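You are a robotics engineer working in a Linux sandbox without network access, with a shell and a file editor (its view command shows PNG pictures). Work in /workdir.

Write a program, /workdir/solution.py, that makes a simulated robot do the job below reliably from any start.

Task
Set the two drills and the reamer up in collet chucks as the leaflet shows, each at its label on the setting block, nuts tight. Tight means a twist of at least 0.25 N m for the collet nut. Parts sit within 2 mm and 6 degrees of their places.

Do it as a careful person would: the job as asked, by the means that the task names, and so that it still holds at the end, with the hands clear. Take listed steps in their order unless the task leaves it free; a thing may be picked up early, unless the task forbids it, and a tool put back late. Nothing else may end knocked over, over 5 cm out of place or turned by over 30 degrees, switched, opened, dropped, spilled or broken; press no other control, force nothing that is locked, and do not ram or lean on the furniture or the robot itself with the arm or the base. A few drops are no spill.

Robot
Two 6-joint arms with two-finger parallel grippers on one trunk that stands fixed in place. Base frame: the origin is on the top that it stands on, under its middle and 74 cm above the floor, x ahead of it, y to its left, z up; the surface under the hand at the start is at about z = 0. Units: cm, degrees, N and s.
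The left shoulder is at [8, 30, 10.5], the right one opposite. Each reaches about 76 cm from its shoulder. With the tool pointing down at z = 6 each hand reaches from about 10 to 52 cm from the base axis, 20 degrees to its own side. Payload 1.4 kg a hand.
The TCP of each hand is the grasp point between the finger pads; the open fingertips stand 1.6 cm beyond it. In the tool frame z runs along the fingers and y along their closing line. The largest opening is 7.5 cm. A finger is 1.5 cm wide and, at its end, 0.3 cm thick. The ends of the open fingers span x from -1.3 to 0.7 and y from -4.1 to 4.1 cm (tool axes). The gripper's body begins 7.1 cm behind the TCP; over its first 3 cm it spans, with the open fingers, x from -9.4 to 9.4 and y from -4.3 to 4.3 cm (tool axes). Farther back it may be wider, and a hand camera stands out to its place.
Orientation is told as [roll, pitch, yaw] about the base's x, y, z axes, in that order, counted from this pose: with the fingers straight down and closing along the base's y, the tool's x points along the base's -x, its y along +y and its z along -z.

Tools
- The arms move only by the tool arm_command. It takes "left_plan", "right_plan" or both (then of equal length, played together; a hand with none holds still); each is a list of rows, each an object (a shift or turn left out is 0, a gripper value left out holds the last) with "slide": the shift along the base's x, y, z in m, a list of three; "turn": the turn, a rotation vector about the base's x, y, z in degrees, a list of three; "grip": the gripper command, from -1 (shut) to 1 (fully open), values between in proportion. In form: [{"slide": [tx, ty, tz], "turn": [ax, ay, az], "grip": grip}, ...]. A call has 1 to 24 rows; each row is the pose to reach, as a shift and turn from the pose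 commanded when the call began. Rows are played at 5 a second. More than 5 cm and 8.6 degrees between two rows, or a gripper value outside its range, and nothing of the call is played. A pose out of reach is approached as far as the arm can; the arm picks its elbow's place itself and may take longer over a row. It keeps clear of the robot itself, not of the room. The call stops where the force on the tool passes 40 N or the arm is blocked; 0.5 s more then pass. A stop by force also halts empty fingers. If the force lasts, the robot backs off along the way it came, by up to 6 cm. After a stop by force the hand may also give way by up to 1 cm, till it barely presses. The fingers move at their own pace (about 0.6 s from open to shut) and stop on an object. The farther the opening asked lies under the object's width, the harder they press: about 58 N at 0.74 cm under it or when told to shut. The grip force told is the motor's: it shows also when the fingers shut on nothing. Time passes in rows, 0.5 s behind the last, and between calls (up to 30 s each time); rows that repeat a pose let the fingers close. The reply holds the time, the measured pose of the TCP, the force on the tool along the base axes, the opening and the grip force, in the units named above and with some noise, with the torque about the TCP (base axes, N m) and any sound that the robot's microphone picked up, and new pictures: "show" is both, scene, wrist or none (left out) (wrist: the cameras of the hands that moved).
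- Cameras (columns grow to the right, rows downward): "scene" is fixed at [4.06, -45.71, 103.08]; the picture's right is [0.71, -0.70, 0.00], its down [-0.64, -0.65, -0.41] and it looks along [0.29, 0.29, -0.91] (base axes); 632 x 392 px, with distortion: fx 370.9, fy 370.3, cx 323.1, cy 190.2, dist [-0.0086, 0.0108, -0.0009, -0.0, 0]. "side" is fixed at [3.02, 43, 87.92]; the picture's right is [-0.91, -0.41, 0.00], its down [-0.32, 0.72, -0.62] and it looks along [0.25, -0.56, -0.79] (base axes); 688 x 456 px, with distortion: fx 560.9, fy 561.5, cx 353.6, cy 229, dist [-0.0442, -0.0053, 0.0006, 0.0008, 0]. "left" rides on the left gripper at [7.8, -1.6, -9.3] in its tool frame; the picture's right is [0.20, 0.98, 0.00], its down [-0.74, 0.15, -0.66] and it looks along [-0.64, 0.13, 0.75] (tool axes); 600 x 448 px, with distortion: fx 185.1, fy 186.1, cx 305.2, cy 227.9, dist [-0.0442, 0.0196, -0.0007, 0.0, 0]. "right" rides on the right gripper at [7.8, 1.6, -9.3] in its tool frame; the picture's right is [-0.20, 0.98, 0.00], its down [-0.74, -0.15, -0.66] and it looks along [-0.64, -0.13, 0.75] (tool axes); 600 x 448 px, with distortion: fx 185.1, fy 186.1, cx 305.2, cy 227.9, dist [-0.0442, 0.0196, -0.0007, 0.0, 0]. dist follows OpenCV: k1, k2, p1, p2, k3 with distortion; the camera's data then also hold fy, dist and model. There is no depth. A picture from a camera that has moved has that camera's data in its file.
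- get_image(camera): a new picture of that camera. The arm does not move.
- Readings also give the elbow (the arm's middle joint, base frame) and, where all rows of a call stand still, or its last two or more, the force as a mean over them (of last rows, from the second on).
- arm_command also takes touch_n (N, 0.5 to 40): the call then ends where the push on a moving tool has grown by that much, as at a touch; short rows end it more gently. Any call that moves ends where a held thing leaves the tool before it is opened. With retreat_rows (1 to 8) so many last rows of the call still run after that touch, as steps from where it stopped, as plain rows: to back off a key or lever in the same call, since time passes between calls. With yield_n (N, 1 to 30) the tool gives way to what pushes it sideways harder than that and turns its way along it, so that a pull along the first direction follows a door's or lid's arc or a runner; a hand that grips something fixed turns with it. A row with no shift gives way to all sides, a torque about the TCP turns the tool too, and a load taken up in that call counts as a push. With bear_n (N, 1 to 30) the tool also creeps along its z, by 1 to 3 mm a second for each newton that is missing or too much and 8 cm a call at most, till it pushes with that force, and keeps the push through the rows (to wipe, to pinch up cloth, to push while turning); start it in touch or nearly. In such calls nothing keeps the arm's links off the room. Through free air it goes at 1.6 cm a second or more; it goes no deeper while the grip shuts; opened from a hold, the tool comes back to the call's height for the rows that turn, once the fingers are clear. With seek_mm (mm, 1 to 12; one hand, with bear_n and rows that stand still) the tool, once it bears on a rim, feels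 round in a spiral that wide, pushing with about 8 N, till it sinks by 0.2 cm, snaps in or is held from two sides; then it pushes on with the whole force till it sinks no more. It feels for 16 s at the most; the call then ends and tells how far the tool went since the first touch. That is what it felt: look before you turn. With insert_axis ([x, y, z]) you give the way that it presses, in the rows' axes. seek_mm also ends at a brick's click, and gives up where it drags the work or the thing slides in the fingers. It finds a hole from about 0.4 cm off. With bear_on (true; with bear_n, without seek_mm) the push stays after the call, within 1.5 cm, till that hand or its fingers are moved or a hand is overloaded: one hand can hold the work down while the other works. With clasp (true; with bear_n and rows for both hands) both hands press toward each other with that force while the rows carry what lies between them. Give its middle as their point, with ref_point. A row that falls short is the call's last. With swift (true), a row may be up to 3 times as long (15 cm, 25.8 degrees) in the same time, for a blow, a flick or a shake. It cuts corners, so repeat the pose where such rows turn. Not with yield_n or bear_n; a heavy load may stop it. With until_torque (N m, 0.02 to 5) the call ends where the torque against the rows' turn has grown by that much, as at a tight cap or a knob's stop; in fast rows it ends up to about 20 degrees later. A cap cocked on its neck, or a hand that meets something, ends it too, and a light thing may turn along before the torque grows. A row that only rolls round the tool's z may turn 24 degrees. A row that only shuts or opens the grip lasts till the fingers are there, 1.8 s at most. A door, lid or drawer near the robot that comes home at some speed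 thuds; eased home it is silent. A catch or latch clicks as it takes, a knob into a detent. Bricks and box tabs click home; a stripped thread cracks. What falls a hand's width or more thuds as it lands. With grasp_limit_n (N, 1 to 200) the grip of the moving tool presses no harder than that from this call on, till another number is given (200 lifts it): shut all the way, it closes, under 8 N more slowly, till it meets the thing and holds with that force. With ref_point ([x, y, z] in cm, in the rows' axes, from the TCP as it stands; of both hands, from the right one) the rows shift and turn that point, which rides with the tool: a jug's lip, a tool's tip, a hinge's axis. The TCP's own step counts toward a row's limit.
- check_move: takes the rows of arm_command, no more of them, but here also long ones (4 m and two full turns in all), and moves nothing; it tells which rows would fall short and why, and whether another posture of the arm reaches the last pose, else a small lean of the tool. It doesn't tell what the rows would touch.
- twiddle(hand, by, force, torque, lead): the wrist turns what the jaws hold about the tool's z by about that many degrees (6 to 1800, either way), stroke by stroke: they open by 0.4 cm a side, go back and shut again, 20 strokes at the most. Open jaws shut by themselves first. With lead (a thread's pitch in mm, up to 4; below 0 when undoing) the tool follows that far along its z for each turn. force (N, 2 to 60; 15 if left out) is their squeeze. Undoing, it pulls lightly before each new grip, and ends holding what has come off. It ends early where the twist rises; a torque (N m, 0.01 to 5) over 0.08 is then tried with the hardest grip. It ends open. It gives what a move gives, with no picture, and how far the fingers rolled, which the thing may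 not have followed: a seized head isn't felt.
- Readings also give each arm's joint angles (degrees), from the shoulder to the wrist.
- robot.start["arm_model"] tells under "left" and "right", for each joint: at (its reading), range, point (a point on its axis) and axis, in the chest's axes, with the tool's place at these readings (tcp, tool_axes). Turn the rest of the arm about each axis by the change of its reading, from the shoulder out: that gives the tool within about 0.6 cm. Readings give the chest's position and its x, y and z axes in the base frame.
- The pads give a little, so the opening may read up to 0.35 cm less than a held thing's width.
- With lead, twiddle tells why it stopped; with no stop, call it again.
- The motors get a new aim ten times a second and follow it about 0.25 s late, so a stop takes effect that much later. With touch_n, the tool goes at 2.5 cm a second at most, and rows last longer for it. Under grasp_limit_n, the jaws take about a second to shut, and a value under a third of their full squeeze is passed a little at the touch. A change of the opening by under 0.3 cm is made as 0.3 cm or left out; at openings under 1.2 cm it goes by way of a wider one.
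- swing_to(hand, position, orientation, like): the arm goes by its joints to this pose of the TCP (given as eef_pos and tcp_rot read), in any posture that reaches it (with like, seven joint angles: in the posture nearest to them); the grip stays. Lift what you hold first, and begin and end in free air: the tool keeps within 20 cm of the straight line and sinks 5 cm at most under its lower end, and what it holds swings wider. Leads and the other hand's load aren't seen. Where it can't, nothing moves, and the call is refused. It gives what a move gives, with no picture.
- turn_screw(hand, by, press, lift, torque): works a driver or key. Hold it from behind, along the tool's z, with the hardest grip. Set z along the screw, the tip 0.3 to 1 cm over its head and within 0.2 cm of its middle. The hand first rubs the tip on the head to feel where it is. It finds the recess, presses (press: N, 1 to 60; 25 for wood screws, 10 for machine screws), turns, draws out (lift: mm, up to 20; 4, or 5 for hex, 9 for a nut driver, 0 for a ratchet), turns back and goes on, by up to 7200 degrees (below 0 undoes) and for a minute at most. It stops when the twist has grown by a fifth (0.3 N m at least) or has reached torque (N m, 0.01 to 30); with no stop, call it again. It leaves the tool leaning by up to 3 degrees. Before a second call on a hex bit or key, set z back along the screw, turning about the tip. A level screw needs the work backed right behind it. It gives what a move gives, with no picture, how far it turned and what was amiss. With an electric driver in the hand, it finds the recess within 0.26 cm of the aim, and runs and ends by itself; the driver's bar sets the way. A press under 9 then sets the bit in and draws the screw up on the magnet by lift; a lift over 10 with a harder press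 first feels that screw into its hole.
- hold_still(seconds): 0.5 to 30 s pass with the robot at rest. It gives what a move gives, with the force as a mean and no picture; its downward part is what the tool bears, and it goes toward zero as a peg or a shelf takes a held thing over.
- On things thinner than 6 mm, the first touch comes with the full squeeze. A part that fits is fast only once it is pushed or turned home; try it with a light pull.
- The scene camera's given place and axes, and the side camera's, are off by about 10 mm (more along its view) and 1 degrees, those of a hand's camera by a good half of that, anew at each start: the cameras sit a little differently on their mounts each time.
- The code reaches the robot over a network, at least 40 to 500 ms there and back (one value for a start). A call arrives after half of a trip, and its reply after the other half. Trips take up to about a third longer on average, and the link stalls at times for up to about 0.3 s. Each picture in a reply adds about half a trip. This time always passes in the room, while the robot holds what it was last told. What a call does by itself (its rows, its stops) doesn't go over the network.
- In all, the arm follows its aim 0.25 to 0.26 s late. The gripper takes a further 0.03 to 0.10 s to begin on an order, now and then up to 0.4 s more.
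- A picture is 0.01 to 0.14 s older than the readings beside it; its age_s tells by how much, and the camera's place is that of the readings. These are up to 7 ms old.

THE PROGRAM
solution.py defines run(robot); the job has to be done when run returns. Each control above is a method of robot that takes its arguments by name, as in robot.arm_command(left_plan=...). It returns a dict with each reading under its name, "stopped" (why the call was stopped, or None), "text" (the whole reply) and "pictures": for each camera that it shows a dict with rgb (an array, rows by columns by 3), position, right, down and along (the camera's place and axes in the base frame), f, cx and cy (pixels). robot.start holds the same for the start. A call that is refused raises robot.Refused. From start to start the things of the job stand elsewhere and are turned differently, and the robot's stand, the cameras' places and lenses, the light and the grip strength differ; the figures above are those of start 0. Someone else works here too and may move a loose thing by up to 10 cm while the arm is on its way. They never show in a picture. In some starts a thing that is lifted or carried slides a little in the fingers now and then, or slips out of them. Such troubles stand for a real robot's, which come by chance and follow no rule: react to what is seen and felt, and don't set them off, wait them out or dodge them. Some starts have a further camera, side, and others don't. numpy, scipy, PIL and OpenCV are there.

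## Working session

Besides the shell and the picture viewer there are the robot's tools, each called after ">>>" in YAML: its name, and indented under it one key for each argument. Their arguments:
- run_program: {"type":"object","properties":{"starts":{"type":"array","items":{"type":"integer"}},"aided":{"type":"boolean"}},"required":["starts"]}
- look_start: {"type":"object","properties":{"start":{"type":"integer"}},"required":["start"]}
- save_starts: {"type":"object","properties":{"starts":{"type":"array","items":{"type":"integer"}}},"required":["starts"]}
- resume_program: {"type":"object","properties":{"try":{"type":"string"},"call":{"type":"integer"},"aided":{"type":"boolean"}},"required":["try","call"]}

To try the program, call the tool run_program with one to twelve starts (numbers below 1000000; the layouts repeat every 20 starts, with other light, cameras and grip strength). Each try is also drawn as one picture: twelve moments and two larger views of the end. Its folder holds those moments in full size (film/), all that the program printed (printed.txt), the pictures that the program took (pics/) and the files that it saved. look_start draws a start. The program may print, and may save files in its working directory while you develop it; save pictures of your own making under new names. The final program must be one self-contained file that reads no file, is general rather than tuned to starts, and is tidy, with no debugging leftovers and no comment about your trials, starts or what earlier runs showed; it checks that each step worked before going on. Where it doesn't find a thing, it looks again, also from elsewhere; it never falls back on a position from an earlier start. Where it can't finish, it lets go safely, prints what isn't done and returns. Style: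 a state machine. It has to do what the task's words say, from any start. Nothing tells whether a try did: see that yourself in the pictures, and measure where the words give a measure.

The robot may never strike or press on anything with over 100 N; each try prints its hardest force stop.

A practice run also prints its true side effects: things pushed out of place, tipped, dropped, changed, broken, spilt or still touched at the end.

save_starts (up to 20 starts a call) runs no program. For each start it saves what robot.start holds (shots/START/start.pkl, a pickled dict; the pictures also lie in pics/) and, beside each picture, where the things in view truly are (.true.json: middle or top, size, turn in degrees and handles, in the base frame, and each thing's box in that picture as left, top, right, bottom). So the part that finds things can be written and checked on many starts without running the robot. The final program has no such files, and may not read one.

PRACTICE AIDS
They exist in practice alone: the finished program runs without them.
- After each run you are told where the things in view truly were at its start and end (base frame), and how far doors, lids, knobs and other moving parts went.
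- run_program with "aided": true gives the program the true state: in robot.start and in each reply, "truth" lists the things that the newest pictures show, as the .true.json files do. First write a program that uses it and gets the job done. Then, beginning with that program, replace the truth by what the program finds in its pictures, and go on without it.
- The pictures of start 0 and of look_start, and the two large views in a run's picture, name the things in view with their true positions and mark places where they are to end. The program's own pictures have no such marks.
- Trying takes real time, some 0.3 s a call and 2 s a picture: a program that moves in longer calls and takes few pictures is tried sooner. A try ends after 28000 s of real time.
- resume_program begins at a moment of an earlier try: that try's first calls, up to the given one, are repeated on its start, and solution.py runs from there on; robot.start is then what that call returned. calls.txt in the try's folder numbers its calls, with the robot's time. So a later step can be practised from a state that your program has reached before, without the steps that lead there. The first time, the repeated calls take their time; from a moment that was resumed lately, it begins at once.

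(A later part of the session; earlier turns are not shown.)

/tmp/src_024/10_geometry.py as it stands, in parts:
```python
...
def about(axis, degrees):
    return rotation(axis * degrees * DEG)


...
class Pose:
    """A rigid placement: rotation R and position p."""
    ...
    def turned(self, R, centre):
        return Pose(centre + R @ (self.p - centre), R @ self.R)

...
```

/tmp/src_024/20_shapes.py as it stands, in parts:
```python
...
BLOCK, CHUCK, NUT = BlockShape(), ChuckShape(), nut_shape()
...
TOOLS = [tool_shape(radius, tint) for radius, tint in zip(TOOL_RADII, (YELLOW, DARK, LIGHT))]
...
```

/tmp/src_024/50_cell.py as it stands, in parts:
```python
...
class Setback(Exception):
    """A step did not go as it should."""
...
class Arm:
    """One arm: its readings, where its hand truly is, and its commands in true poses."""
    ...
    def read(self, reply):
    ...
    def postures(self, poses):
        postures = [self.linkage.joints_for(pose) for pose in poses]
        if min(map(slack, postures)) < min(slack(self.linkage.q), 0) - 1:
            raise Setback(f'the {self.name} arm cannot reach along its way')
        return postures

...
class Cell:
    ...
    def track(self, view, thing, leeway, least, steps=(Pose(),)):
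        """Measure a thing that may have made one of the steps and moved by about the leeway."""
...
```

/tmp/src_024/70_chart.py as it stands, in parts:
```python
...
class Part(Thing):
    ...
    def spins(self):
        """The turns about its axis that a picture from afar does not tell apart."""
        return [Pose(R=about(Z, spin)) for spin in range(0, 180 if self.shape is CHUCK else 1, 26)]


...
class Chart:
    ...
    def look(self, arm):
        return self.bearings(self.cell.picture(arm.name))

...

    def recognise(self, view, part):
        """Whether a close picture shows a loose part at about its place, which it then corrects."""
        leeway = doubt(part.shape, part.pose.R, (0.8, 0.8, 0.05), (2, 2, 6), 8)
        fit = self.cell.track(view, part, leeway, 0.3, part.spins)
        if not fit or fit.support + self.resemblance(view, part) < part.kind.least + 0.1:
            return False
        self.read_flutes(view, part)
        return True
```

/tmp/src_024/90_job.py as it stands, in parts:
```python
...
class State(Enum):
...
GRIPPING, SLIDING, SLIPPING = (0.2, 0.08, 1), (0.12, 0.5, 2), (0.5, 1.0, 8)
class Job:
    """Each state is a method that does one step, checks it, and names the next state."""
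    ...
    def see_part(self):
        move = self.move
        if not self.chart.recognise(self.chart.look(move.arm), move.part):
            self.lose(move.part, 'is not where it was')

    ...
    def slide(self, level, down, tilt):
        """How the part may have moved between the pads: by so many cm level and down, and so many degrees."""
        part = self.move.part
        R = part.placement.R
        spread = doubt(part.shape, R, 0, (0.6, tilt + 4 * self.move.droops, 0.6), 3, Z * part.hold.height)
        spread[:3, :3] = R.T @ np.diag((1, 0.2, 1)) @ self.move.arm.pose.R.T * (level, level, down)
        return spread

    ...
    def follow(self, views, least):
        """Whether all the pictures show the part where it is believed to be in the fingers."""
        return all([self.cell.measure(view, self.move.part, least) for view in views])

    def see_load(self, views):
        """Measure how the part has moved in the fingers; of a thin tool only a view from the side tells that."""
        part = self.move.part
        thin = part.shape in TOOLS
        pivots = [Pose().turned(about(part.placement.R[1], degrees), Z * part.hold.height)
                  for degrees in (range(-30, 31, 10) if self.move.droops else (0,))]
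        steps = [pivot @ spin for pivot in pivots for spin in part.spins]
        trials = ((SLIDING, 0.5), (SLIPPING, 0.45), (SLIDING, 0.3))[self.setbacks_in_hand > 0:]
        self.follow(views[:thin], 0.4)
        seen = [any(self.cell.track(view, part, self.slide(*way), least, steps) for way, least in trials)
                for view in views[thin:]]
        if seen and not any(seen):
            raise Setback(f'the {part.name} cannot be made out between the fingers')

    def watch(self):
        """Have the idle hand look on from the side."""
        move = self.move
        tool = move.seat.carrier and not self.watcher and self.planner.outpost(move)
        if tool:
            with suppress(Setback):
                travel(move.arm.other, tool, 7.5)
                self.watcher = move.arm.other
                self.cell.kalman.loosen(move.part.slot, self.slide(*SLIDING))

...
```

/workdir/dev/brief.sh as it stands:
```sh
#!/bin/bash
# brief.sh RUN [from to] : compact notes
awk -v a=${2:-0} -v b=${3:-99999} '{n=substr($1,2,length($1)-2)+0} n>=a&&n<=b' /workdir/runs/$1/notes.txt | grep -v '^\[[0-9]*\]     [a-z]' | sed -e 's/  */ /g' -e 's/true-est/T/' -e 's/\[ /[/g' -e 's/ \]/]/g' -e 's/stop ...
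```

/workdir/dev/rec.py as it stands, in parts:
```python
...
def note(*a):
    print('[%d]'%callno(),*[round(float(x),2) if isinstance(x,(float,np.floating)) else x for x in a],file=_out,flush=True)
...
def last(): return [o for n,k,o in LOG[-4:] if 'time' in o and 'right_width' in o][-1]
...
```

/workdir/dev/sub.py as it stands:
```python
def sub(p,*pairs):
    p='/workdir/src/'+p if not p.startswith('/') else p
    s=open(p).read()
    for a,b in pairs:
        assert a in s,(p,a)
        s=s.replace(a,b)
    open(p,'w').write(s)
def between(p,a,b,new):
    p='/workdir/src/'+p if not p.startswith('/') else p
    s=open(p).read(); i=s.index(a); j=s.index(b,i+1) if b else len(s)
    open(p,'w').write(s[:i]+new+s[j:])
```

```bash
cd /workdir; cat > /tmp/e.py <<'E'
exec(open('/workdir/dev/sub.py').read())
sub('70_chart.py',("for spin in range(0, 180 if self.shape is CHUCK else 1, 26)]","for spin in ((0, 26, -26, 52, -52, 78, -78) if self.shape is CHUCK else (0,))]"),
("def recognise(self, view, part):","def recognise(self, view, part, lenience):"),
("fit = self.cell.track(view, part, leeway, 0.3, part.spins)","fit = self.cell.track(view, part, leeway, 0.3 - lenience / 3, part.spins)"),
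("< part.kind.least + 0.1:","< part.kind.least + 0.1 - lenience:"))
sub('90_job.py',("if not self.chart.recognise(self.chart.look(move.arm), move.part):","if not self.chart.recognise(self.chart.look(move.arm), move.part, min(0.04 * self.setbacks, 0.16)):"))
between('90_job.py',"    def see_load(self","    def watch(",'''    def see_load(self, views):
        """Measure how the part has moved in the fingers; of a thin tool only a view from the side tells that."""
        part, droops = self.move.part, self.move.droops
        thin = part.shape in TOOLS
        pivots = [Pose().turned(about(part.placement.R[1], degrees), Z * part.hold.height)
                  for degrees in (range(-30, 31, 10) if droops else (0,))]
        trials = ((SLIDING, 0.5), (SLIPPING, 0.45), (SLIDING, 0.3))[self.setbacks_in_hand > 0:]

        def seen(view):
            spins = part.spins if droops or view is views[0] else [Pose()]
            steps = [pivot @ spin for pivot in pivots for spin in spins]
            return any(self.cell.track(view, part, self.slide(*way), least, steps) for way, least in trials)

        self.follow(views[:thin], 0.4)
        if views[thin:] and not any([seen(view) for view in views[thin:]]):
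            raise Setback(f'the {part.name} cannot be made out between the fingers')

''')
E
python3 /tmp/e.py; cat >> dev/job.py <<'E'
DROP=0; SEED=0; _J=[None]; _rng=[None]; _dropped=[]
_play=Arm.play
def _dropping(s,postures,opening=None,*a,**k):
    job=_J[0]
    if DROP and s.held and job.state is State.CARRY and len(postures)>4 and _dropped.count(s.held)<1 and _rng[0].random()<DROP:
        n=int(_rng[0].integers(1,len(postures))); held,s.held=s.held,None; _dropped.append(held)
        _play(s,postures[:n]); note('!drop',held.name,held.centre,n,len(postures))
        _play(s,postures[n:]+postures[-1:]*2,s.width+1.5,1.0); s.held=held
        return _play(s,postures[-1:]*3,0,*a,**k)
    return _play(s,postures,opening,*a,**k)
Arm.play=_dropping
_step=Job.step
def _stepping(s):
    if _J[0] is None: _rng[0]=np.random.default_rng(SEED+int(abs(last()['right_contact_force'][0]*1000+last()['left_eef_pos'][0]*100)))
    _J[0]=s; _step(s)
Job.step=_stepping
E
cat > dev/sum.sh <<'E'
#!/bin/bash
# sum.sh RUNNO : irregular events
for d in /workdir/runs/$1*; do echo == $(basename $d); grep '!!\|!seek\|!back\|!other\|!drop\|END\|Error'"${X:+\\|$X}" $d/notes.txt | sed -e 's/  */ /g' -e 's/true-est/T/' -e 's/\[ /[/g' -e 's/ \]/]/g' -e 's/has slipped out of the fingers/SLIP/'| cut -c1-${W:-110}; done
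E
chmod +x dev/sum.sh; dev/build.sh job.py "LIMIT=lambda job: last()['time']>5000" "DROP=0.5"
```

```text
(no output)
```

>>> run_program:
  starts: [141,144,149,150]
  aided: true

```text
start 141: the program ran to its end; ended at 945 s after 290 calls; force stops 0; side effects: none; picture: runs/025_start141/film.png
truly, at the start (base frame, cm): collet chuck middle [44.8, 30.8, 4.5], turned 89.0 degrees; large collet middle [26.6, -44.7, 1.8], turned 48.0 degrees; spot drill middle [46.5, -48.7, 5.7], turned -71.0 degrees; collet chuck middle [49.9, 14.1, 4.5], turned -115.0 degrees; small collet middle [18.5, -56.4, 1.8], turned -85.0 degrees; twist drill middle [42.5, -37.0, 5.7], turned -71.0 degrees; collet chuck middle [39.0, 4.2, 5.1], turned -90.0 degrees; medium collet middle [24.5, -35.9, 1.8], turned -168.0 degrees; reamer middle [44.5, -42.8, 5.7], turned -71.0 degrees; collet nut middle [20.3, 21.2, 1.3], turned -146.0 degrees; collet nut middle [26.6, 13.7, 1.3], turned -179.0 degrees; collet nut middle [22.8, 6.1, 1.3], turned -73.0 degrees; drill stand middle [41.6, -43.8, 1.7], turned -71.0 degrees; chuck stand middle [39.0, 12.0, 2.3], turned -90.0 degrees; safety goggles middle [64.0, 35.0, 3.7], turned -70.0 degrees; notebook middle [61.0, -68.0, 0.7], turned -102.0 degrees
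truly, at the end (base frame, cm): collet chuck middle [31.0, -18.0, 5.3], turned 89.0 degrees; large collet middle [31.1, -9.5, 9.2], turned -165.0 degrees; spot drill middle [46.5, -48.7, 5.7], turned -71.0 degrees; collet chuck middle [31.0, -9.5, 5.3], turned -90.0 degrees; small collet middle [36.9, -29.5, 1.8], turned 57.0 degrees; twist drill middle [42.5, -37.0, 5.7], turned -71.0 degrees; collet chuck middle [31.0, -26.5, 5.3], turned -89.0 degrees; medium collet middle [11.4, -31.7, 1.1], turned -118.0 degrees; reamer middle [44.5, -42.8, 5.7], turned -71.0 degrees; collet nut middle [20.3, 21.2, 1.3], turned -146.0 degrees; collet nut middle [26.6, 13.7, 1.3], turned -179.0 degrees; collet nut middle [22.8, 6.1, 1.3], turned -73.0 degrees; drill stand middle [41.6, -43.8, 1.7], turned -71.0 degrees
carry: the chuck has slipped out of the fingers
carry: the chuck has slipped out of the fingers
carry: the medium collet has slipped out of the fingers
carry: the small collet has slipped out of the fingers
carry: the large collet has slipped out of the fingers
choose: the small collet cannot be taken as it seems to lie
choose: the small collet cannot be taken as it seems to lie
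choose: the small collet cannot be taken as it seems to lie
choose: the small collet cannot be taken as it seems to lie
choose: the small collet cannot be taken as it seems to lie
choose: the small collet cannot be taken as it seems to lie
Not done at the red label: no spot drill is set in, no nut is set in
Not done at the blue label: no small collet is set in, no twist drill is set in, no nut is set in
Not done at the yellow label: no medium collet is set in, no reamer is set in, no nut is set in

start 144: the program ran to its end; ended at 4464 s after 1153 calls; force stops 0; side effects: odd notebook was pushed out of place; picture: runs/025_start144/film.png
truly, at the start (base frame, cm): collet chuck middle [44.9, 24.7, 4.5], turned 87.0 degrees; large collet middle [11.7, -47.6, 1.8], turned 165.0 degrees; spot drill middle [37.0, -53.2, 5.7], turned -90.0 degrees; collet chuck middle [40.3, 6.4, 5.1], turned -95.0 degrees; small collet middle [29.2, -60.4, 1.8], turned -87.0 degrees; twist drill middle [37.0, -40.8, 5.7], turned -90.0 degrees; collet chuck middle [39.6, -1.3, 5.1], turned -95.0 degrees; medium collet middle [24.4, -38.2, 1.8], turned 105.0 degrees; reamer middle [37.0, -47.0, 5.7], turned -90.0 degrees; collet nut middle [31.2, 17.3, 1.3], turned -118.0 degrees; collet nut middle [22.5, 18.0, 1.3], turned 98.0 degrees; collet nut middle [26.5, 4.0, 1.3], turned 129.0 degrees; drill stand middle [34.0, -47.0, 1.7], turned -90.0 degrees; safety goggles middle [64.0, 35.0, 3.7], turned -70.0 degrees; chuck stand middle [40.3, 6.4, 2.3], turned -95.0 degrees; leaflet middle [60.6, -25.7, 13.3], turned -89.0 degrees
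truly, at the end (base frame, cm): collet chuck middle [31.0, -9.5, 5.3], turned 91.0 degrees; large collet middle [31.0, -9.4, 9.2], turned -56.0 degrees; spot drill middle [31.0, -9.4, 11.7], turned -7.0 degrees; collet chuck middle [31.0, -26.5, 5.3], turned -89.0 degrees; small collet middle [31.0, -18.0, 9.2], turned 101.0 degrees; twist drill middle [31.0, -18.0, 11.7], turned -47.0 degrees; collet chuck middle [31.0, -18.0, 5.3], turned -90.0 degrees; medium collet middle [31.1, -26.5, 9.2], turned 5.0 degrees; reamer middle [29.3, -38.4, 2.1], turned 168.0 degrees; collet nut middle [31.2, 17.3, 1.3], turned -118.0 degrees; collet nut middle [22.5, 18.0, 1.3], turned 98.0 degrees; collet nut middle [26.5, 4.0, 1.3], turned 129.0 degrees; drill stand middle [33.8, -47.2, 1.7], turned -89.0 degrees
carry: the chuck has slipped out of the fingers
carry: the chuck has slipped out of the fingers
carry: the chuck has slipped out of the fingers
carry: the medium collet has slipped out of the fingers
carry: the small collet has slipped out of the fingers
approach: the small collet is not where it was
approach: the small collet is not where it was
approach: the small collet is not where it was
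approach: the small collet is not where it was
approach: the small collet is not where it was
approach: the small collet is not where it was
approach: the small collet is not where it was
approach: the small collet is not where it was
approach: the small collet is not where it was
approach: the small collet is not where it was
approach: the small collet is not where it was
carry: the large collet has slipped out of the fingers
carry: the reamer has slipped out of the fingers
grasp: the reamer is not between the fingers
grasp: the hand does not get to the reamer
grasp: the hand does not get to the reamer
grasp: the hand does not get to the reamer
grasp: the hand does not get to the reamer
grasp: the hand does not get to the reamer
grasp: the hand does not get to the reamer
grasp: the hand does not get to the reamer
grasp: the hand does not get to the reamer
grasp: the reamer is not between the fingers
grasp: the reamer is not between the fingers
choose: the reamer cannot be taken as it seems to lie
choose: the reamer cannot be taken as it seems to lie
choose: the reamer cannot be taken as it seems to lie
grasp: the reamer is not between the fingers
grasp: the hand does not get to the reamer
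grasp: the reamer lies otherwise than it seemed
grasp: the hand does not get to the reamer
grasp: the reamer is not between the fingers
choose: the reamer cannot be taken as it seems to lie
Not done at the red label: no nut is set in
Not done at the blue label: no nut is set in
Not done at the yellow label: no reamer is set in, no nut is set in

start 149: the program ran to its end; ended at 2678 s after 978 calls; force stops 0; side effects: tl chuck1 was dropped, not set down; tl chuck0 was dropped, not set down; tl nut2 was dropped, not set down; picture: runs/025_start149/film.png
truly, at the start (base frame, cm): collet chuck middle [26.3, 29.8, 4.5], turned 116.0 degrees; large collet middle [21.2, -53.6, 1.8], turned 9.0 degrees; spot drill middle [35.5, -56.9, 5.7], turned -92.0 degrees; collet chuck middle [25.5, 14.4, 4.5], turned 173.0 degrees; small collet middle [22.3, -47.6, 1.8], turned 102.0 degrees; twist drill middle [36.0, -44.5, 5.7], turned -92.0 degrees; collet chuck middle [39.7, -4.6, 5.1], turned -75.0 degrees; medium collet middle [26.4, -41.9, 1.8], turned -93.0 degrees; reamer middle [35.7, -50.7, 5.7], turned -92.0 degrees; collet nut middle [16.8, 18.3, 1.3], turned -14.0 degrees; collet nut middle [20.9, -5.6, 1.3], turned 4.0 degrees; collet nut middle [27.1, -3.1, 1.3], turned 3.0 degrees; drill stand middle [32.7, -50.6, 1.7], turned -92.0 degrees; safety goggles middle [59.0, 30.0, 3.7], turned -70.0 degrees; chuck stand middle [37.7, 2.9, 2.3], turned -75.0 degrees; leaflet middle [60.9, -28.5, 13.3], turned -90.0 degrees
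truly, at the end (base frame, cm): collet chuck middle [26.0, -14.5, 5.3], turned 88.0 degrees; large collet middle [26.0, -14.5, 9.2], turned 113.0 degrees; spot drill middle [26.0, -14.5, 11.7], turned 36.0 degrees; collet chuck middle [26.0, -23.0, 5.3], turned 88.0 degrees; small collet middle [26.0, -23.0, 9.2], turned -46.0 degrees; twist drill middle [26.0, -23.0, 11.7], turned -55.0 degrees; collet chuck middle [26.0, -31.5, 5.3], turned -92.0 degrees; medium collet middle [26.0, -31.5, 9.2], turned -80.0 degrees; reamer middle [26.0, -31.5, 11.7], turned -57.0 degrees; collet nut middle [26.0, -14.5, 10.0], turned -105.0 degrees; collet nut middle [26.0, -23.0, 10.0], turned -93.0 degrees; collet nut middle [26.0, -31.5, 10.0], turned 177.0 degrees; drill stand middle [32.7, -50.6, 1.7], turned -92.0 degrees
carry: the chuck has slipped out of the fingers
carry: the chuck has slipped out of the fingers
carry: the small collet has slipped out of the fingers
carry: the reamer has slipped out of the fingers
carry: the twist drill has slipped out of the fingers
carry: the spot drill has slipped out of the fingers
carry: the nut has slipped out of the fingers
carry: the nut has slipped out of the fingers
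insert: the nut does not go in
insert: the nut does not go in
insert: the nut does not go in
carry: the nut cannot be made out between the fingers
insert: the nut does not go in
insert: the nut does not go in
insert: the nut does not go in
insert: the nut does not go in
insert: the nut does not go in
insert: the right arm cannot reach along its way
carry: the nut has slipped out of the fingers

start 150: the program ran to its end; ended at 3818 s after 979 calls; force stops 0; side effects: none; picture: runs/025_start150/film.png
truly, at the start (base frame, cm): collet chuck middle [47.8, 14.6, 4.5], turned -59.0 degrees; large collet middle [30.9, -43.8, 1.8], turned 23.0 degrees; spot drill middle [38.6, -52.4, 5.7], turned -104.0 degrees; collet chuck middle [39.0, 12.0, 5.1], turned -90.0 degrees; small collet middle [25.6, -47.6, 1.8], turned 14.0 degrees; twist drill middle [41.8, -40.4, 5.7], turned -104.0 degrees; collet chuck middle [41.2, -5.6, 4.5], turned 50.0 degrees; medium collet middle [23.3, -40.3, 1.8], turned 94.0 degrees; reamer middle [40.2, -46.4, 5.7], turned -104.0 degrees; collet nut middle [14.7, 23.7, 1.3], turned 142.0 degrees; collet nut middle [23.6, 3.6, 1.3], turned 82.0 degrees; collet nut middle [21.2, -3.9, 1.3], turned 50.0 degrees; drill stand middle [37.3, -45.6, 1.7], turned -104.0 degrees; chuck stand middle [39.0, 12.0, 2.3], turned -90.0 degrees; safety goggles middle [64.0, 35.0, 3.7], turned -70.0 degrees; leaflet middle [61.8, -20.0, 13.3], turned -94.0 degrees
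truly, at the end (base frame, cm): collet chuck middle [31.0, -9.5, 5.3], turned -90.0 degrees; large collet middle [31.1, -9.5, 9.2], turned 108.0 degrees; spot drill middle [31.1, -9.5, 11.7], turned -165.0 degrees; collet chuck middle [31.0, -18.0, 5.3], turned -92.0 degrees; small collet middle [31.0, -18.0, 9.2], turned 83.0 degrees; twist drill middle [31.0, -18.0, 11.7], turned -64.0 degrees; collet chuck middle [31.0, -26.5, 5.3], turned -92.0 degrees; medium collet middle [31.0, -26.6, 9.2], turned 177.0 degrees; reamer middle [31.0, -26.5, 11.7], turned -72.0 degrees; collet nut middle [31.0, -18.0, 10.0], turned -131.0 degrees; collet nut middle [31.2, -22.0, 6.8], turned 13.0 degrees; collet nut middle [31.0, -26.5, 10.0], turned 27.0 degrees; drill stand middle [37.3, -45.6, 1.7], turned -105.0 degrees
carry: the chuck has slipped out of the fingers
carry: the medium collet has slipped out of the fingers
grasp: the medium collet is not where it was
carry: the large collet has slipped out of the fingers
carry: the spot drill has slipped out of the fingers
carry: the nut has slipped out of the fingers
grasp: the hand does not get to the nut
grasp: the hand does not get to the nut
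carry: the nut has slipped out of the fingers
choose: the nut cannot be taken as it seems to lie
search: no free way for the left arm
choose: no nut has been found
choose: no nut has been found
choose: no nut has been found
choose: no nut has been found
Not done at the red label: no nut is set in
```

```bash
cd /workdir; for s in 141 144 149 150; do echo $s; grep '!drop' runs/025_start$s/notes.txt | sed -e 's/  */ /g' | cut -c1-80 | tr '\n' ';'; echo; done; W=140 dev/brief.sh 025_start144 100 420 | grep 'accept\|!!\|drop\|stopped' | head -60
```

```text
141
[47] !drop chuck [38.72 -2.01 14.24] 8 15;[184] !drop medium collet [ 27.43 -33.53 10.88] 4 12;[201] !drop small collet [ 32.7 -21.01 16.18] 13 18;[219] !drop large collet [ 33.16 -12.64 16.3 ] 11 16;
144
[17] !drop chuck [39.61 -4.67 10.59] 1 11;[46] !drop chuck [39.08 2.11 14.45] 10 18;[256] !drop medium collet [ 24.41 -38.11 6.12] 1 12;[295] !drop small collet [ 33.8 -22.25 14.2 ] 18 22;[502] !drop large collet [30.92 -9.56 15.8 ] 23 26;[529] !drop reamer [ 33.07 -31.03 20.23] 8 14;
149
[21] !drop chuck [34.72 -8.16 14.99] 9 21;[53] !drop chuck [32.97 -8.93 14.51] 18 26;[154] !drop small collet [ 30.98 -32.49 16.93] 8 18;[213] !drop reamer [ 27.77 -33.85 18.17] 9 12;[262] !drop twist drill [ 25.76 -23.71 17.62] 13 14;[282] !drop spot drill [ 26.01 -15.1 19.82] 17 20;[310] !drop nut [29.03 4.63 13.6 ] 7 26;[326] !drop nut [30.37 -9.78 14.3 ] 5 17;
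150
[19] !drop chuck [ 30.72 -26.55 13. ] 10 13;[95] !drop medium collet [ 25.02 -38.76 6.07] 1 10;[168] !drop large collet [ 34.23 -15.37 15.15] 9 15;[239] !drop spot drill [ 42.17 -35.38 15.57] 7 18;[296] !drop nut [ 31.16 -21.38 22.29] 13 19;[378] !drop nut [ 30.66 -21.74 21.43] 24 28;
[109] stopped: row 8 (left hand): the force on the tool changed by as much as was asked; the c
[156] stopped: row 14 (right hand): the force on the tool changed by as much as was asked; the
[165] stopped: row 7 (right hand): the force on the tool changed by as much as was asked; the 
[172] stopped: row 6 (left hand): the force on the tool changed by as much as was asked; the c
[173] stopped: row 2 (left hand): the force on the tool changed by as much as was asked; the c
[174] stopped: row 3 (left hand): the force on the tool changed by as much as was asked; the c
[205] stopped: row 5 (left hand): the force on the tool changed by as much as was asked; the c
[207] stopped: row 9 (left hand): the force on the tool changed by as much as was asked; the c
[224] stopped: row 4 (right hand): the force on the tool changed by as much as was asked; the 
[242] stopped: row 9 (right hand): the force on the tool changed by as much as was asked; the 
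[256] !drop medium collet [24.41 -38.11 6.12] 1 12
[258] !! carry: the medium collet has slipped out of the fingers
[264] accept medium collet [24.36 -39.43 1.12] yaw 177.2 tilt 79.2 T [0.04 -0.47 -0.02] yaw 150.0 tilt 81 0.0
[295] !drop small collet [33.8 -22.25 14.2] 18 22
[297] !! carry: the small collet has slipped out of the fingers
[308] accept small collet [38.61 -21.72 1.75] yaw -0.0 tilt 179.1 T [0.09 -0.28 0.05] yaw -166.0 tilt 180 0.0
[311] !! approach: the small collet is not where it was
[321] accept small collet [38.57 -21.81 1.75] yaw -0.0 tilt 178.6 T [0.13 -0.19 0.05] yaw -166.0 tilt 180 0.0
[323] !! approach: the small collet is not where it was
[331] accept small collet [38.55 -21.84 1.73] yaw -0.0 tilt 178.2 T [0.15 -0.16 0.07] yaw -166.0 tilt 180 0.0
[333] !! approach: the small collet is not where it was
[341] accept small collet [38.56 -21.77 1.74] yaw -0.0 tilt 177.8 T [0.14 -0.23 0.06] yaw -166.0 tilt 180 0.0
[342] !! approach: the small collet is not where it was
[352] accept small collet [38.63 -21.74 1.74] yaw -0.0 tilt 178.2 T [0.07 -0.26 0.06] yaw -166.0 tilt 180 0.0
[356] !! approach: the small collet is not where it was
[367] accept small collet [38.63 -21.73 1.71] yaw -0.0 tilt 178.4 T [0.07 -0.27 0.09] yaw -166.0 tilt 180 0.0
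[368] !! approach: the small collet is not where it was
[382] accept small collet [38.59 -21.74 1.75] yaw 0.0 tilt 178.8 T [0.11 -0.26 0.05] yaw -166.0 tilt 180 0.0
[383] !! approach: the small collet is not where it was
[398] accept small collet [38.61 -21.68 1.73] yaw 0.0 tilt 179.0 T [0.09 -0.32 0.07] yaw -166.0 tilt 180 0.0
[401] !! approach: the small collet is not where it was
[418] accept small collet [38.61 -21.72 1.72] yaw -0.0 tilt 178.7 T [0.09 -0.28 0.08] yaw -166.0 tilt 180 0.0
```

```bash
cd /workdir; W=135 dev/brief.sh 025_start144 529 1160 | grep 'accept\|!!\|drop\|stopped\|plan\| grip .* w 0\|END' | sed -e 's/the force on the tool changed.*/touch/' | head -90
```

```text
[529] !drop reamer [33.07 -31.03 20.23] 8 14
[531] !! carry: the reamer has slipped out of the fingers
[568] accept reamer [29.46 -37.63 2.35] yaw 166.7 tilt 90.0 T [-0.16 -0.77 -0.25] yaw 168.0 tilt 90 1.96
[568] plan right reamer [29.46 -37.63 2.35] yaw 166.7 tilt 90.0 T [-0.16 -0.77 -0.25] yaw 168.0 tilt 90 -> 2 pitch 53 tilt 37
[572] grip p [28.59 -40.06 4.5] w 0.0 F [-0.1 -0.2 0.57] T [0.01 -0.01 0.]
[572] !! grasp: the reamer is not between the fingers
[614] accept reamer [51.19 -63.4 0.5] yaw 167.2 tilt 89.9 T [-21.89 25. 1.6] yaw 168.0 tilt 90 1.75
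[614] plan right reamer [51.19 -63.4 0.5] yaw 167.2 tilt 89.9 T [-21.89 25. 1.6] yaw 168.0 tilt 90 -> None pitch 90 tilt 15
[617] stopped: row 7 (right hand): touch
[618] stopped: row 4 (right hand): touch
[619] !! grasp: the hand does not get to the reamer
[621] plan right reamer [51.43 -63.45 0.48] yaw 167.0 tilt 90.2 T [-22.13 25.05 1.62] yaw 168.0 tilt 90 -> None pitch 90 tilt 15
[622] plan right reamer [51.3 -61.57 0.48] yaw 165.8 tilt 90.4 T [-22. 23.17 1.62] yaw 168.0 tilt 90 -> None pitch -90 tilt 15
[624] plan right reamer [51.65 -63.76 0.5] yaw 164.8 tilt 89.4 T [-22.35 25.36 1.6] yaw 168.0 tilt 90 -> None pitch 90 tilt 15
[630] !! grasp: the hand does not get to the reamer
[632] plan right reamer [51.81 -63.77 0.53] yaw 166.3 tilt 89.6 T [-22.51 25.37 1.57] yaw 168.0 tilt 90 -> None pitch 75 tilt 21
[637] !! grasp: the hand does not get to the reamer
[639] plan right reamer [51.8 -63.79 0.55] yaw 166.1 tilt 89.8 T [-22.5 25.39 1.55] yaw 168.0 tilt 90 -> None pitch 90 tilt 15
[644] !! grasp: the hand does not get to the reamer
[646] plan right reamer [52.55 -64.25 0.56] yaw 165.7 tilt 90.0 T [-23.25 25.85 1.54] yaw 168.0 tilt 90 -> None pitch 90 tilt 15
[647] plan right reamer [53.47 -65.71 0.56] yaw 165.7 tilt 89.0 T [-24.17 27.31 1.54] yaw 168.0 tilt 90 -> None pitch 75 tilt 20
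[650] stopped: row 6 (right hand): touch
[652] !! grasp: the hand does not get to the reamer
[654] plan right reamer [53.45 -65.72 0.56] yaw 165.7 tilt 89.0 T [-24.15 27.32 1.54] yaw 168.0 tilt 90 -> None pitch 75 tilt 20
[659] !! grasp: the hand does not get to the reamer
[661] plan right reamer [53.91 -66.33 0.58] yaw 166.3 tilt 88.7 T [-24.61 27.93 1.52] yaw 168.0 tilt 90 -> None pitch 60 tilt 32
[666] !! grasp: the hand does not get to the reamer
[668] plan right reamer [53.99 -66.39 0.67] yaw 166.5 tilt 88.9 T [-24.69 27.99 1.43] yaw 168.0 tilt 90 -> None pitch 75 tilt 20
[669] plan right reamer [54.56 -67.36 0.67] yaw 166.9 tilt 88.9 T [-25.26 28.96 1.43] yaw 168.0 tilt 90 -> None pitch 60 tilt 32
[672] stopped: row 5 (right hand): touch
[674] !! grasp: the hand does not get to the reamer
[676] plan right reamer [54.59 -67.39 0.67] yaw 167.2 tilt 88.7 T [-25.29 28.99 1.43] yaw 168.0 tilt 90 -> None pitch -90 tilt 30
[683] grip p [56.84 -63.87 2.68] w 0.0 F [-1.09 -0.02 6.97] T [-0.02 0.01 -0.03]
[683] !! grasp: the reamer is not between the fingers
[753] accept reamer [4.99 51.25 0.52] yaw 89.5 tilt 90.3 T [24.31 -89.65 1.58] yaw 168.0 tilt 90 5.94
[753] plan left reamer [4.99 51.25 0.52] yaw 89.5 tilt 90.3 T [24.31 -89.65 1.58] yaw 168.0 tilt 90 -> 2 pitch 60 tilt 30
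[757] stopped: row 6 (left hand): touch
[758] stopped: row 2 (left hand): touch
[759] stopped: row 2 (left hand): touch
[760] grip p [7.38 51.05 2.11] w 0.0 F [-0.01 -0.16 0.45] T [0. 0.03 -0.01]
[760] !! grasp: the reamer is not between the fingers
[814] accept reamer [56.69 -68.14 0.5] yaw -13.9 tilt 89.5 T [-27.39 29.74 1.6] yaw 168.0 tilt 90 0.16
[814] plan right twist drill [36.77 -40.4 5.56] yaw -0.2 tilt 0.1 T [-0.07 -0.6 0.14] yaw -89.0 tilt 0 -> 1 pitch 15 tilt 15
[819] grip p [37.11 -40.81 7.21] w 0.58 F [-0.82 0.49 -0.26] T [-0.02 -0.02 0.01]
[832] stopped: row 11 (right hand): touch
[837] plan right spot drill [36.72 -52.79 5.56] yaw -0.2 tilt 0.1 T [0.18 -0.61 0.14] yaw -89.0 tilt 0 -> 0 pitch 15 tilt 15
[862] stopped: row 7 (right hand): touch
[867] !! choose: the reamer cannot be taken as it seems to lie
[900] accept reamer [55.81 -72.44 0.5] yaw -13.9 tilt 89.7 T [-26.51 34.04 1.6] yaw 168.0 tilt 90 0.5
[900] !! choose: the reamer cannot be taken as it seems to lie
[936] accept reamer [56.86 -68.42 0.51] yaw 165.1 tilt 90.1 T [-27.56 30.02 1.59] yaw 168.0 tilt 90 2.02
[936] !! choose: the reamer cannot be taken as it seems to lie
[995] accept reamer [5.63 51.29 0.51] yaw 89.2 tilt 89.8 T [23.67 -89.69 1.59] yaw 168.0 tilt 90 4.23
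[995] plan left reamer [5.63 51.29 0.51] yaw 89.2 tilt 89.8 T [23.67 -89.69 1.59] yaw 168.0 tilt 90 -> 2 pitch 60 tilt 30
[999] stopped: row 6 (left hand): touch
[1000] stopped: row 2 (left hand): touch
[1001] stopped: row 2 (left hand): touch
[1002] grip p [8.12 51.2 2.03] w 0.0 F [-0.49 -0.55 0.24] T [0.02 -0.02 0.03]
[1002] !! grasp: the reamer is not between the fingers
[1079] accept reamer [6.94 51.21 0.5] yaw 89.8 tilt 89.4 T [22.36 -89.61 1.6] yaw 168.0 tilt 90 0.25
[1079] plan left reamer [6.94 51.21 0.5] yaw 89.8 tilt 89.4 T [22.36 -89.61 1.6] yaw 168.0 tilt 90 -> 2 pitch 75 tilt 14
[1080] plan left reamer [6.46 50.7 0.51] yaw 91.4 tilt 91.3 T [22.84 -89.1 1.59] yaw 168.0 tilt 90 -> 2 pitch 53 tilt 38
[1084] stopped: row 6 (left hand): touch
[1085] stopped: row 3 (left hand): touch
[1086] stopped: row 2 (left hand): touch
[1086] !! grasp: the hand does not get to the reamer
[1088] plan left reamer [6.19 51.18 0.5] yaw 89.3 tilt 91.0 T [23.11 -89.58 1.6] yaw 168.0 tilt 90 -> 2 pitch 75 tilt 16
[1089] plan left reamer [8.23 53.54 0.49] yaw 89.4 tilt 90.5 T [21.07 -91.94 1.61] yaw 168.0 tilt 90 -> 2 pitch 75 tilt 15
[1090] plan left reamer [10.65 55.36 0.47] yaw 89.0 tilt 88.6 T [18.65 -93.76 1.63] yaw 168.0 tilt 90 -> 2 pitch 60 tilt 29
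[1091] plan left reamer [13.91 56.81 0.44] yaw 89.0 tilt 92.9 T [15.39 -95.21 1.66] yaw 168.0 tilt 90 -> 2 pitch 75 tilt 18
[1093] plan left reamer [14.74 55.17 0.24] yaw 89.3 tilt 89.9 T [14.56 -93.57 1.86] yaw 168.0 tilt 90 -> 2 pitch 90 tilt 0
[1095] !! grasp: the reamer lies otherwise than it seemed
[1097] plan left reamer [14.37 53.23 0.24] yaw 107.2 tilt 88.1 T [14.93 -91.63 1.86] yaw 168.0 tilt 90 -> 2 pitch 75 tilt 13
[1098] plan left reamer [12.47 52.92 0.18] yaw 89.4 tilt 86.6 T [16.83 -91.32 1.92] yaw 168.0 tilt 90 -> 2 pitch 75 tilt 12
[1101] stopped: row 6 (left hand): touch
[1102] stopped: row 2 (left hand): touch
[1103] stopped: row 2 (left hand): touch
[1103] !! grasp: the hand does not get to the reamer
[1105] plan left reamer [12.74 52.58 0.11] yaw 88.8 tilt 85.4 T [16.56 -90.98 1.99] yaw 168.0 tilt 90 -> 2 pitch 75 tilt 10
[1108] stopped: row 7 (left hand): touch
[1109] stopped: row 2 (left hand): touch
[1110] stopped: row 3 (left hand): touch
[1111] grip p [11.54 51.17 2.01] w 0.0 F [-0.45 0. 0.58] T [0. -0.02 0.01]
[1111] !! grasp: the reamer is not between the fingers
[1150] accept reamer [56.28 -69.07 0.5] yaw -13.0 tilt 88.7 T [-26.98 30.67 1.6] yaw 168.0 tilt 90 1.16
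[1150] !! choose: the reamer cannot be taken as it seems to lie
[1152] !! Not done at the red label: no nut is set in
[1152] !! Not done at the blue label: no nut is set in
[1152] !! Not done at the yellow label: no reamer is set in, no nut is set in
[1153] END t=4464 cpu=1376 rss=650
```

```bash
cd /workdir; W=150 dev/brief.sh 025_start141 200 245 | grep 'accept\|!!\|examine\|hints\|plan' | head -14;  W=150 dev/brief.sh 025_start144 529 1160 | grep 'examine\|hints\|accept' | awk '{print}' | head -42 | cut -c1-135
```

```text
[203] !! carry: the small collet has slipped out of the fingers
[207] hints [array([38. , -30.8, 1.]), array([32.6 , -27.2 , 10.81])]
[211] examine [32.6 -27.2 10.81] 2 0.19 small collet [36.2 -28.7 1.87] tilt 173
[211] accept small collet [36.87 -29.41 1.87] yaw 94.9 tilt 174.4 T [0.03 -0.09 -0.07] yaw 57.0 tilt 180 0.0
[211] plan right large collet [26.9 -44.9 1.75] yaw 0.0 tilt 0.0 T [-0.3 0.2 0.05] yaw 48.0 tilt 0 -> 0 pitch 15 tilt 15
[221] !! carry: the large collet has slipped out of the fingers
[225] hints [array([17. , -15.2, 1.]), array([10.4, 26.2, 1.])]
[229] examine [16.68 -15.14 1.13] 2 0.3 large collet [16.98 -15.14 1.12] tilt 82
[229] accept large collet [16.93 -15.06 1.09] yaw 89.8 tilt 81.4 T [-0.33 -0.14 0.01] yaw 127.0 tilt 81 0.0
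[229] plan right large collet [16.93 -15.06 1.09] yaw 89.8 tilt 81.4 T [-0.33 -0.14 0.01] yaw 127.0 tilt 81 -> 0 pitch 75 tilt 6
[535] hints [array([30.2, -35.6, 1.]), array([28.4 , -41.6 , 2.55]), array([38.6 , -50. , 4.41])]
[537] examine [29.15 -39.95 5.15] 2 -0.1 reamer [29.45 -38.45 2.05] tilt 90
[539] examine [29.45 -38.45 2.05] 4 -0.13 reamer [29.75 -37.25 2.06] tilt 90
[541] examine [28.4 -44. 0.5] 2 -0.07 reamer [29.6 -40.4 2.05] tilt 90
[543] examine [29.6 -40.4 2.05] 4 -0.05 reamer [29.6 -38. 2.05] tilt 90
[545] examine [30.2 -35.6 1.] 2 -0.11 reamer [30.8 -39.2 2.09] tilt 89
[551] examine [30.8 -39.2 2.09] 4 -0.06 reamer [29.9 -37.4 2.05] tilt 90
[553] examine [38.6 -50. 4.41] 2 -0.24 reamer [36.78 -46.65 5.56] tilt 0
[555] examine [36.78 -46.65 5.56] 4 -0.3 reamer [36.77 -46.65 5.56] tilt 0
[559] examine [30.82 -26.4 11.99] 2 -0.37 reamer [28.12 -30. 6.11] tilt 90
[566] examine [28.4 -44. 0.5] 2 -0.06 reamer [30.2 -40.4 2.05] tilt 90
[568] examine [30.2 -40.4 2.05] 4 0.01 reamer [29.9 -37.4 2.05] tilt 90
[568] accept reamer [29.46 -37.63 2.35] yaw 166.7 tilt 90.0 T [-0.16 -0.77 -0.25] yaw 168.0 tilt 90 1.96
[578] hints []
[581] examine [29.2 -37.99 2.54] 2 -0.02 reamer [29.8 -36.19 2.34] tilt 87
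[583] examine [29.8 -36.19 2.34] 4 -0.03 reamer [30.1 -39.79 2.04] tilt 90
[589] examine [54.8 -3.8 1.5] 2 -0.45 reamer [57.2 -4.1 5.15] tilt 0
[594] examine [52.4 -60.2 1.5] 2 0.09 reamer [50.9 -62.9 0.5] tilt 90
[596] examine [50.9 -62.9 0.5] 4 -0.06 reamer [51.2 -63.5 0.5] tilt 90
[600] examine [29.2 -37.99 2.54] 2 -0.05 reamer [29.8 -37.39 2.06] tilt 90
[607] examine [29.8 -37.39 2.06] 4 -0.11 reamer [29.8 -37.69 2.06] tilt 90
[609] examine [28.4 -51.35 0.5] 2 -0.31 reamer [30.5 -50.75 2.05] tilt 90
[612] examine [52.4 -60.2 1.5] 2 -0.09 reamer [50.3 -63.8 0.5] tilt 90
[614] examine [50.3 -63.8 0.5] 4 -0.01 reamer [51.2 -63.2 0.5] tilt 90
[614] accept reamer [51.19 -63.4 0.5] yaw 167.2 tilt 89.9 T [-21.89 25. 1.6] yaw 168.0 tilt 90 1.75
[689] hints [array([59.6, -61.4, 1.])]
[691] examine [59.6 -61.4 1.] 2 -0.19 reamer [57.5 -65. 0.5] tilt 90
[693] examine [57.5 -65. 0.5] 4 -0.01 reamer [56.3 -68.6 0.5] tilt 90
[695] examine [29.75 -35.45 5.15] 2 -0.02 reamer [29.75 -38.15 2.05] tilt 90
[701] examine [29.75 -38.15 2.05] 4 -0.07 reamer [29.75 -37.85 2.05] tilt 90
[706] examine [28.4 -51.2 0.5] 2 -0.25 reamer [30.2 -50.6 2.05] tilt 90
[708] examine [30.2 -50.6 2.05] 4 -0.12 reamer [30.5 -50.6 2.05] tilt 90
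[714] examine [54.8 -3.8 1.5] 2 -0.36 reamer [55.7 -6.2 0.5] tilt 90
[718] examine [59.6 -61.4 1.] 2 -0.32 reamer [57.5 -65. 0.5] tilt 90
[721] examine [55.86 -67.96 1.] 2 -0.07 reamer [57.06 -67.66 0.5] tilt 90
[723] examine [57.06 -67.66 0.5] 4 -0.08 reamer [56.76 -67.36 0.5] tilt 90
[726] examine [29.6 -37.4 5.15] 2 -0.11 reamer [29.3 -38.3 2.14] tilt 86
[732] examine [29.3 -38.3 2.14] 4 -0.27 reamer [29.3 -36.2 3.55] tilt 73
[734] examine [55.86 -67.96 1.] 2 -0.09 reamer [57.06 -67.96 0.5] tilt 90
[736] examine [57.06 -67.96 0.5] 4 -0.15 reamer [55.26 -71.56 0.5] tilt 90
[742] examine [28.4 -51.5 0.5] 2 -0.34 reamer [32. -52.4 5.73] tilt 42
[747] examine [28.4 -47.15 0.5] 2 -0.35 reamer [31.4 -48.65 2.05] tilt 90
```

```bash
cd /workdir; W=160 dev/brief.sh 025_start144 568 573; RAW=1 K=420 C=4 PAD=30 python3 dev/strip.py 025_start144:568:3
```

```text
[568] peer [30.2 -40.4 2.05] from [11.27 -22.17 16.73]
[568] examine [30.2 -40.4 2.05] 4 0.01 reamer [29.9 -37.4 2.05] tilt 90
[568] accept reamer [29.46 -37.63 2.35] yaw 166.7 tilt 90.0 T [-0.16 -0.77 -0.25] yaw 168.0 tilt 90 1.96
[568] == SEARCH t=2120
[568] == CHOOSE t=2120
[568] plan right reamer [29.46 -37.63 2.35] yaw 166.7 tilt 90.0 T [-0.16 -0.77 -0.25] yaw 168.0 tilt 90 -> 2 pitch 53 tilt 37
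[568] == APPROACH t=2120
[569] track r reamer [29.16 -38.02 2.63] yaw 167.4 tilt 84.6 T [0.14 -0.38 -0.53] yaw 168.0 tilt 90 sup 0.62 len 197 off 1.4
[569] resemblance reamer 0.19
[569] == GRASP t=2132
[570] track r reamer [29.2 -37.99 2.7] yaw 167.6 tilt 83.1 T [0.1 -0.41 -0.6] yaw 168.0 tilt 90 sup 0.66 len 227 off 1.8
[570] resemblance reamer 0.2
[571] play p [28.55 -40.23 4.3] w 2.93 F [0.37 -0.58 0.36] T [0. 0. 0.02]
[572] grip p [28.59 -40.06 4.5] w 0.0 F [-0.1 -0.2 0.57] T [0.01 -0.01 0.]
[572] !! grasp: the reamer is not between the fingers
[572] == RECOVER t=2138
grasp: the reamer is not between the fingersTraceback (most recent call last):
  File "/workdir/dev/strip.py", line 26, in <module>
    for i in range(int(n)): note('==',job.state.name); job.step()
                                                       ~~~~~~~~^^
  File "<string>", line 58, in _stepping
  File "/workdir/src/90_job.py", line 30, in step
    self.state = getattr(self, self.state.name.lower())()
                 ~~~~~~~~~~~~~~~~~~~~~~~~~~~~~~~~~~~~~~^^
  File "/workdir/src/90_job.py", line 421, in recover
    self.scout.compare(cell.picture('scene'))
    ~~~~~~~~~~~~~~~~~~^^^^^^^^^^^^^^^^^^^^^^^
  File "<string>", line 5, in g
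  File "/workdir/src/75_scout.py", line 64, in compare
    change = np.log((view.blurred(0.9) + 8) / (earlier.blurred(0.9) + 8)) * free[..., None]
                                               ^^^^^^^^^^^^^^^
AttributeError: 'NoneType' object has no attribute 'blurred'
```

```bash
cd /workdir; wc -l src/*; cat dev/build.sh; ls runs | tail -20
```

```text
   239 src/10_geometry.py
   356 src/20_shapes.py
   212 src/30_vision.py
   160 src/40_belief.py
   190 src/45_search.py
   216 src/50_cell.py
   134 src/60_paths.py
   200 src/70_chart.py
   234 src/75_scout.py
   298 src/80_plans.py
   451 src/90_job.py
  2690 total
#!/bin/bash
# build.sh job.py ['python line' ...] -> solution.py with recorder ; build.sh final -> clean
cd /workdir
if [ "$1" = final ]; then cat src/*.py > solution.py; else cat src/*.py dev/rec.py dev/$1 > solution.py; shift; for l in "$@"; do echo "$l" >> solution.py; done; fi
python3 -m py_compile solution.py
021_start133
022_start111
022_start112
022_start123
023_start101
023_start104
023_start106
023_start111
023_start112
023_start123
024_start102
024_start108
024_start114
024_start116
024_start118
024_start119
025_start141
025_start144
025_start149
025_start150
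```

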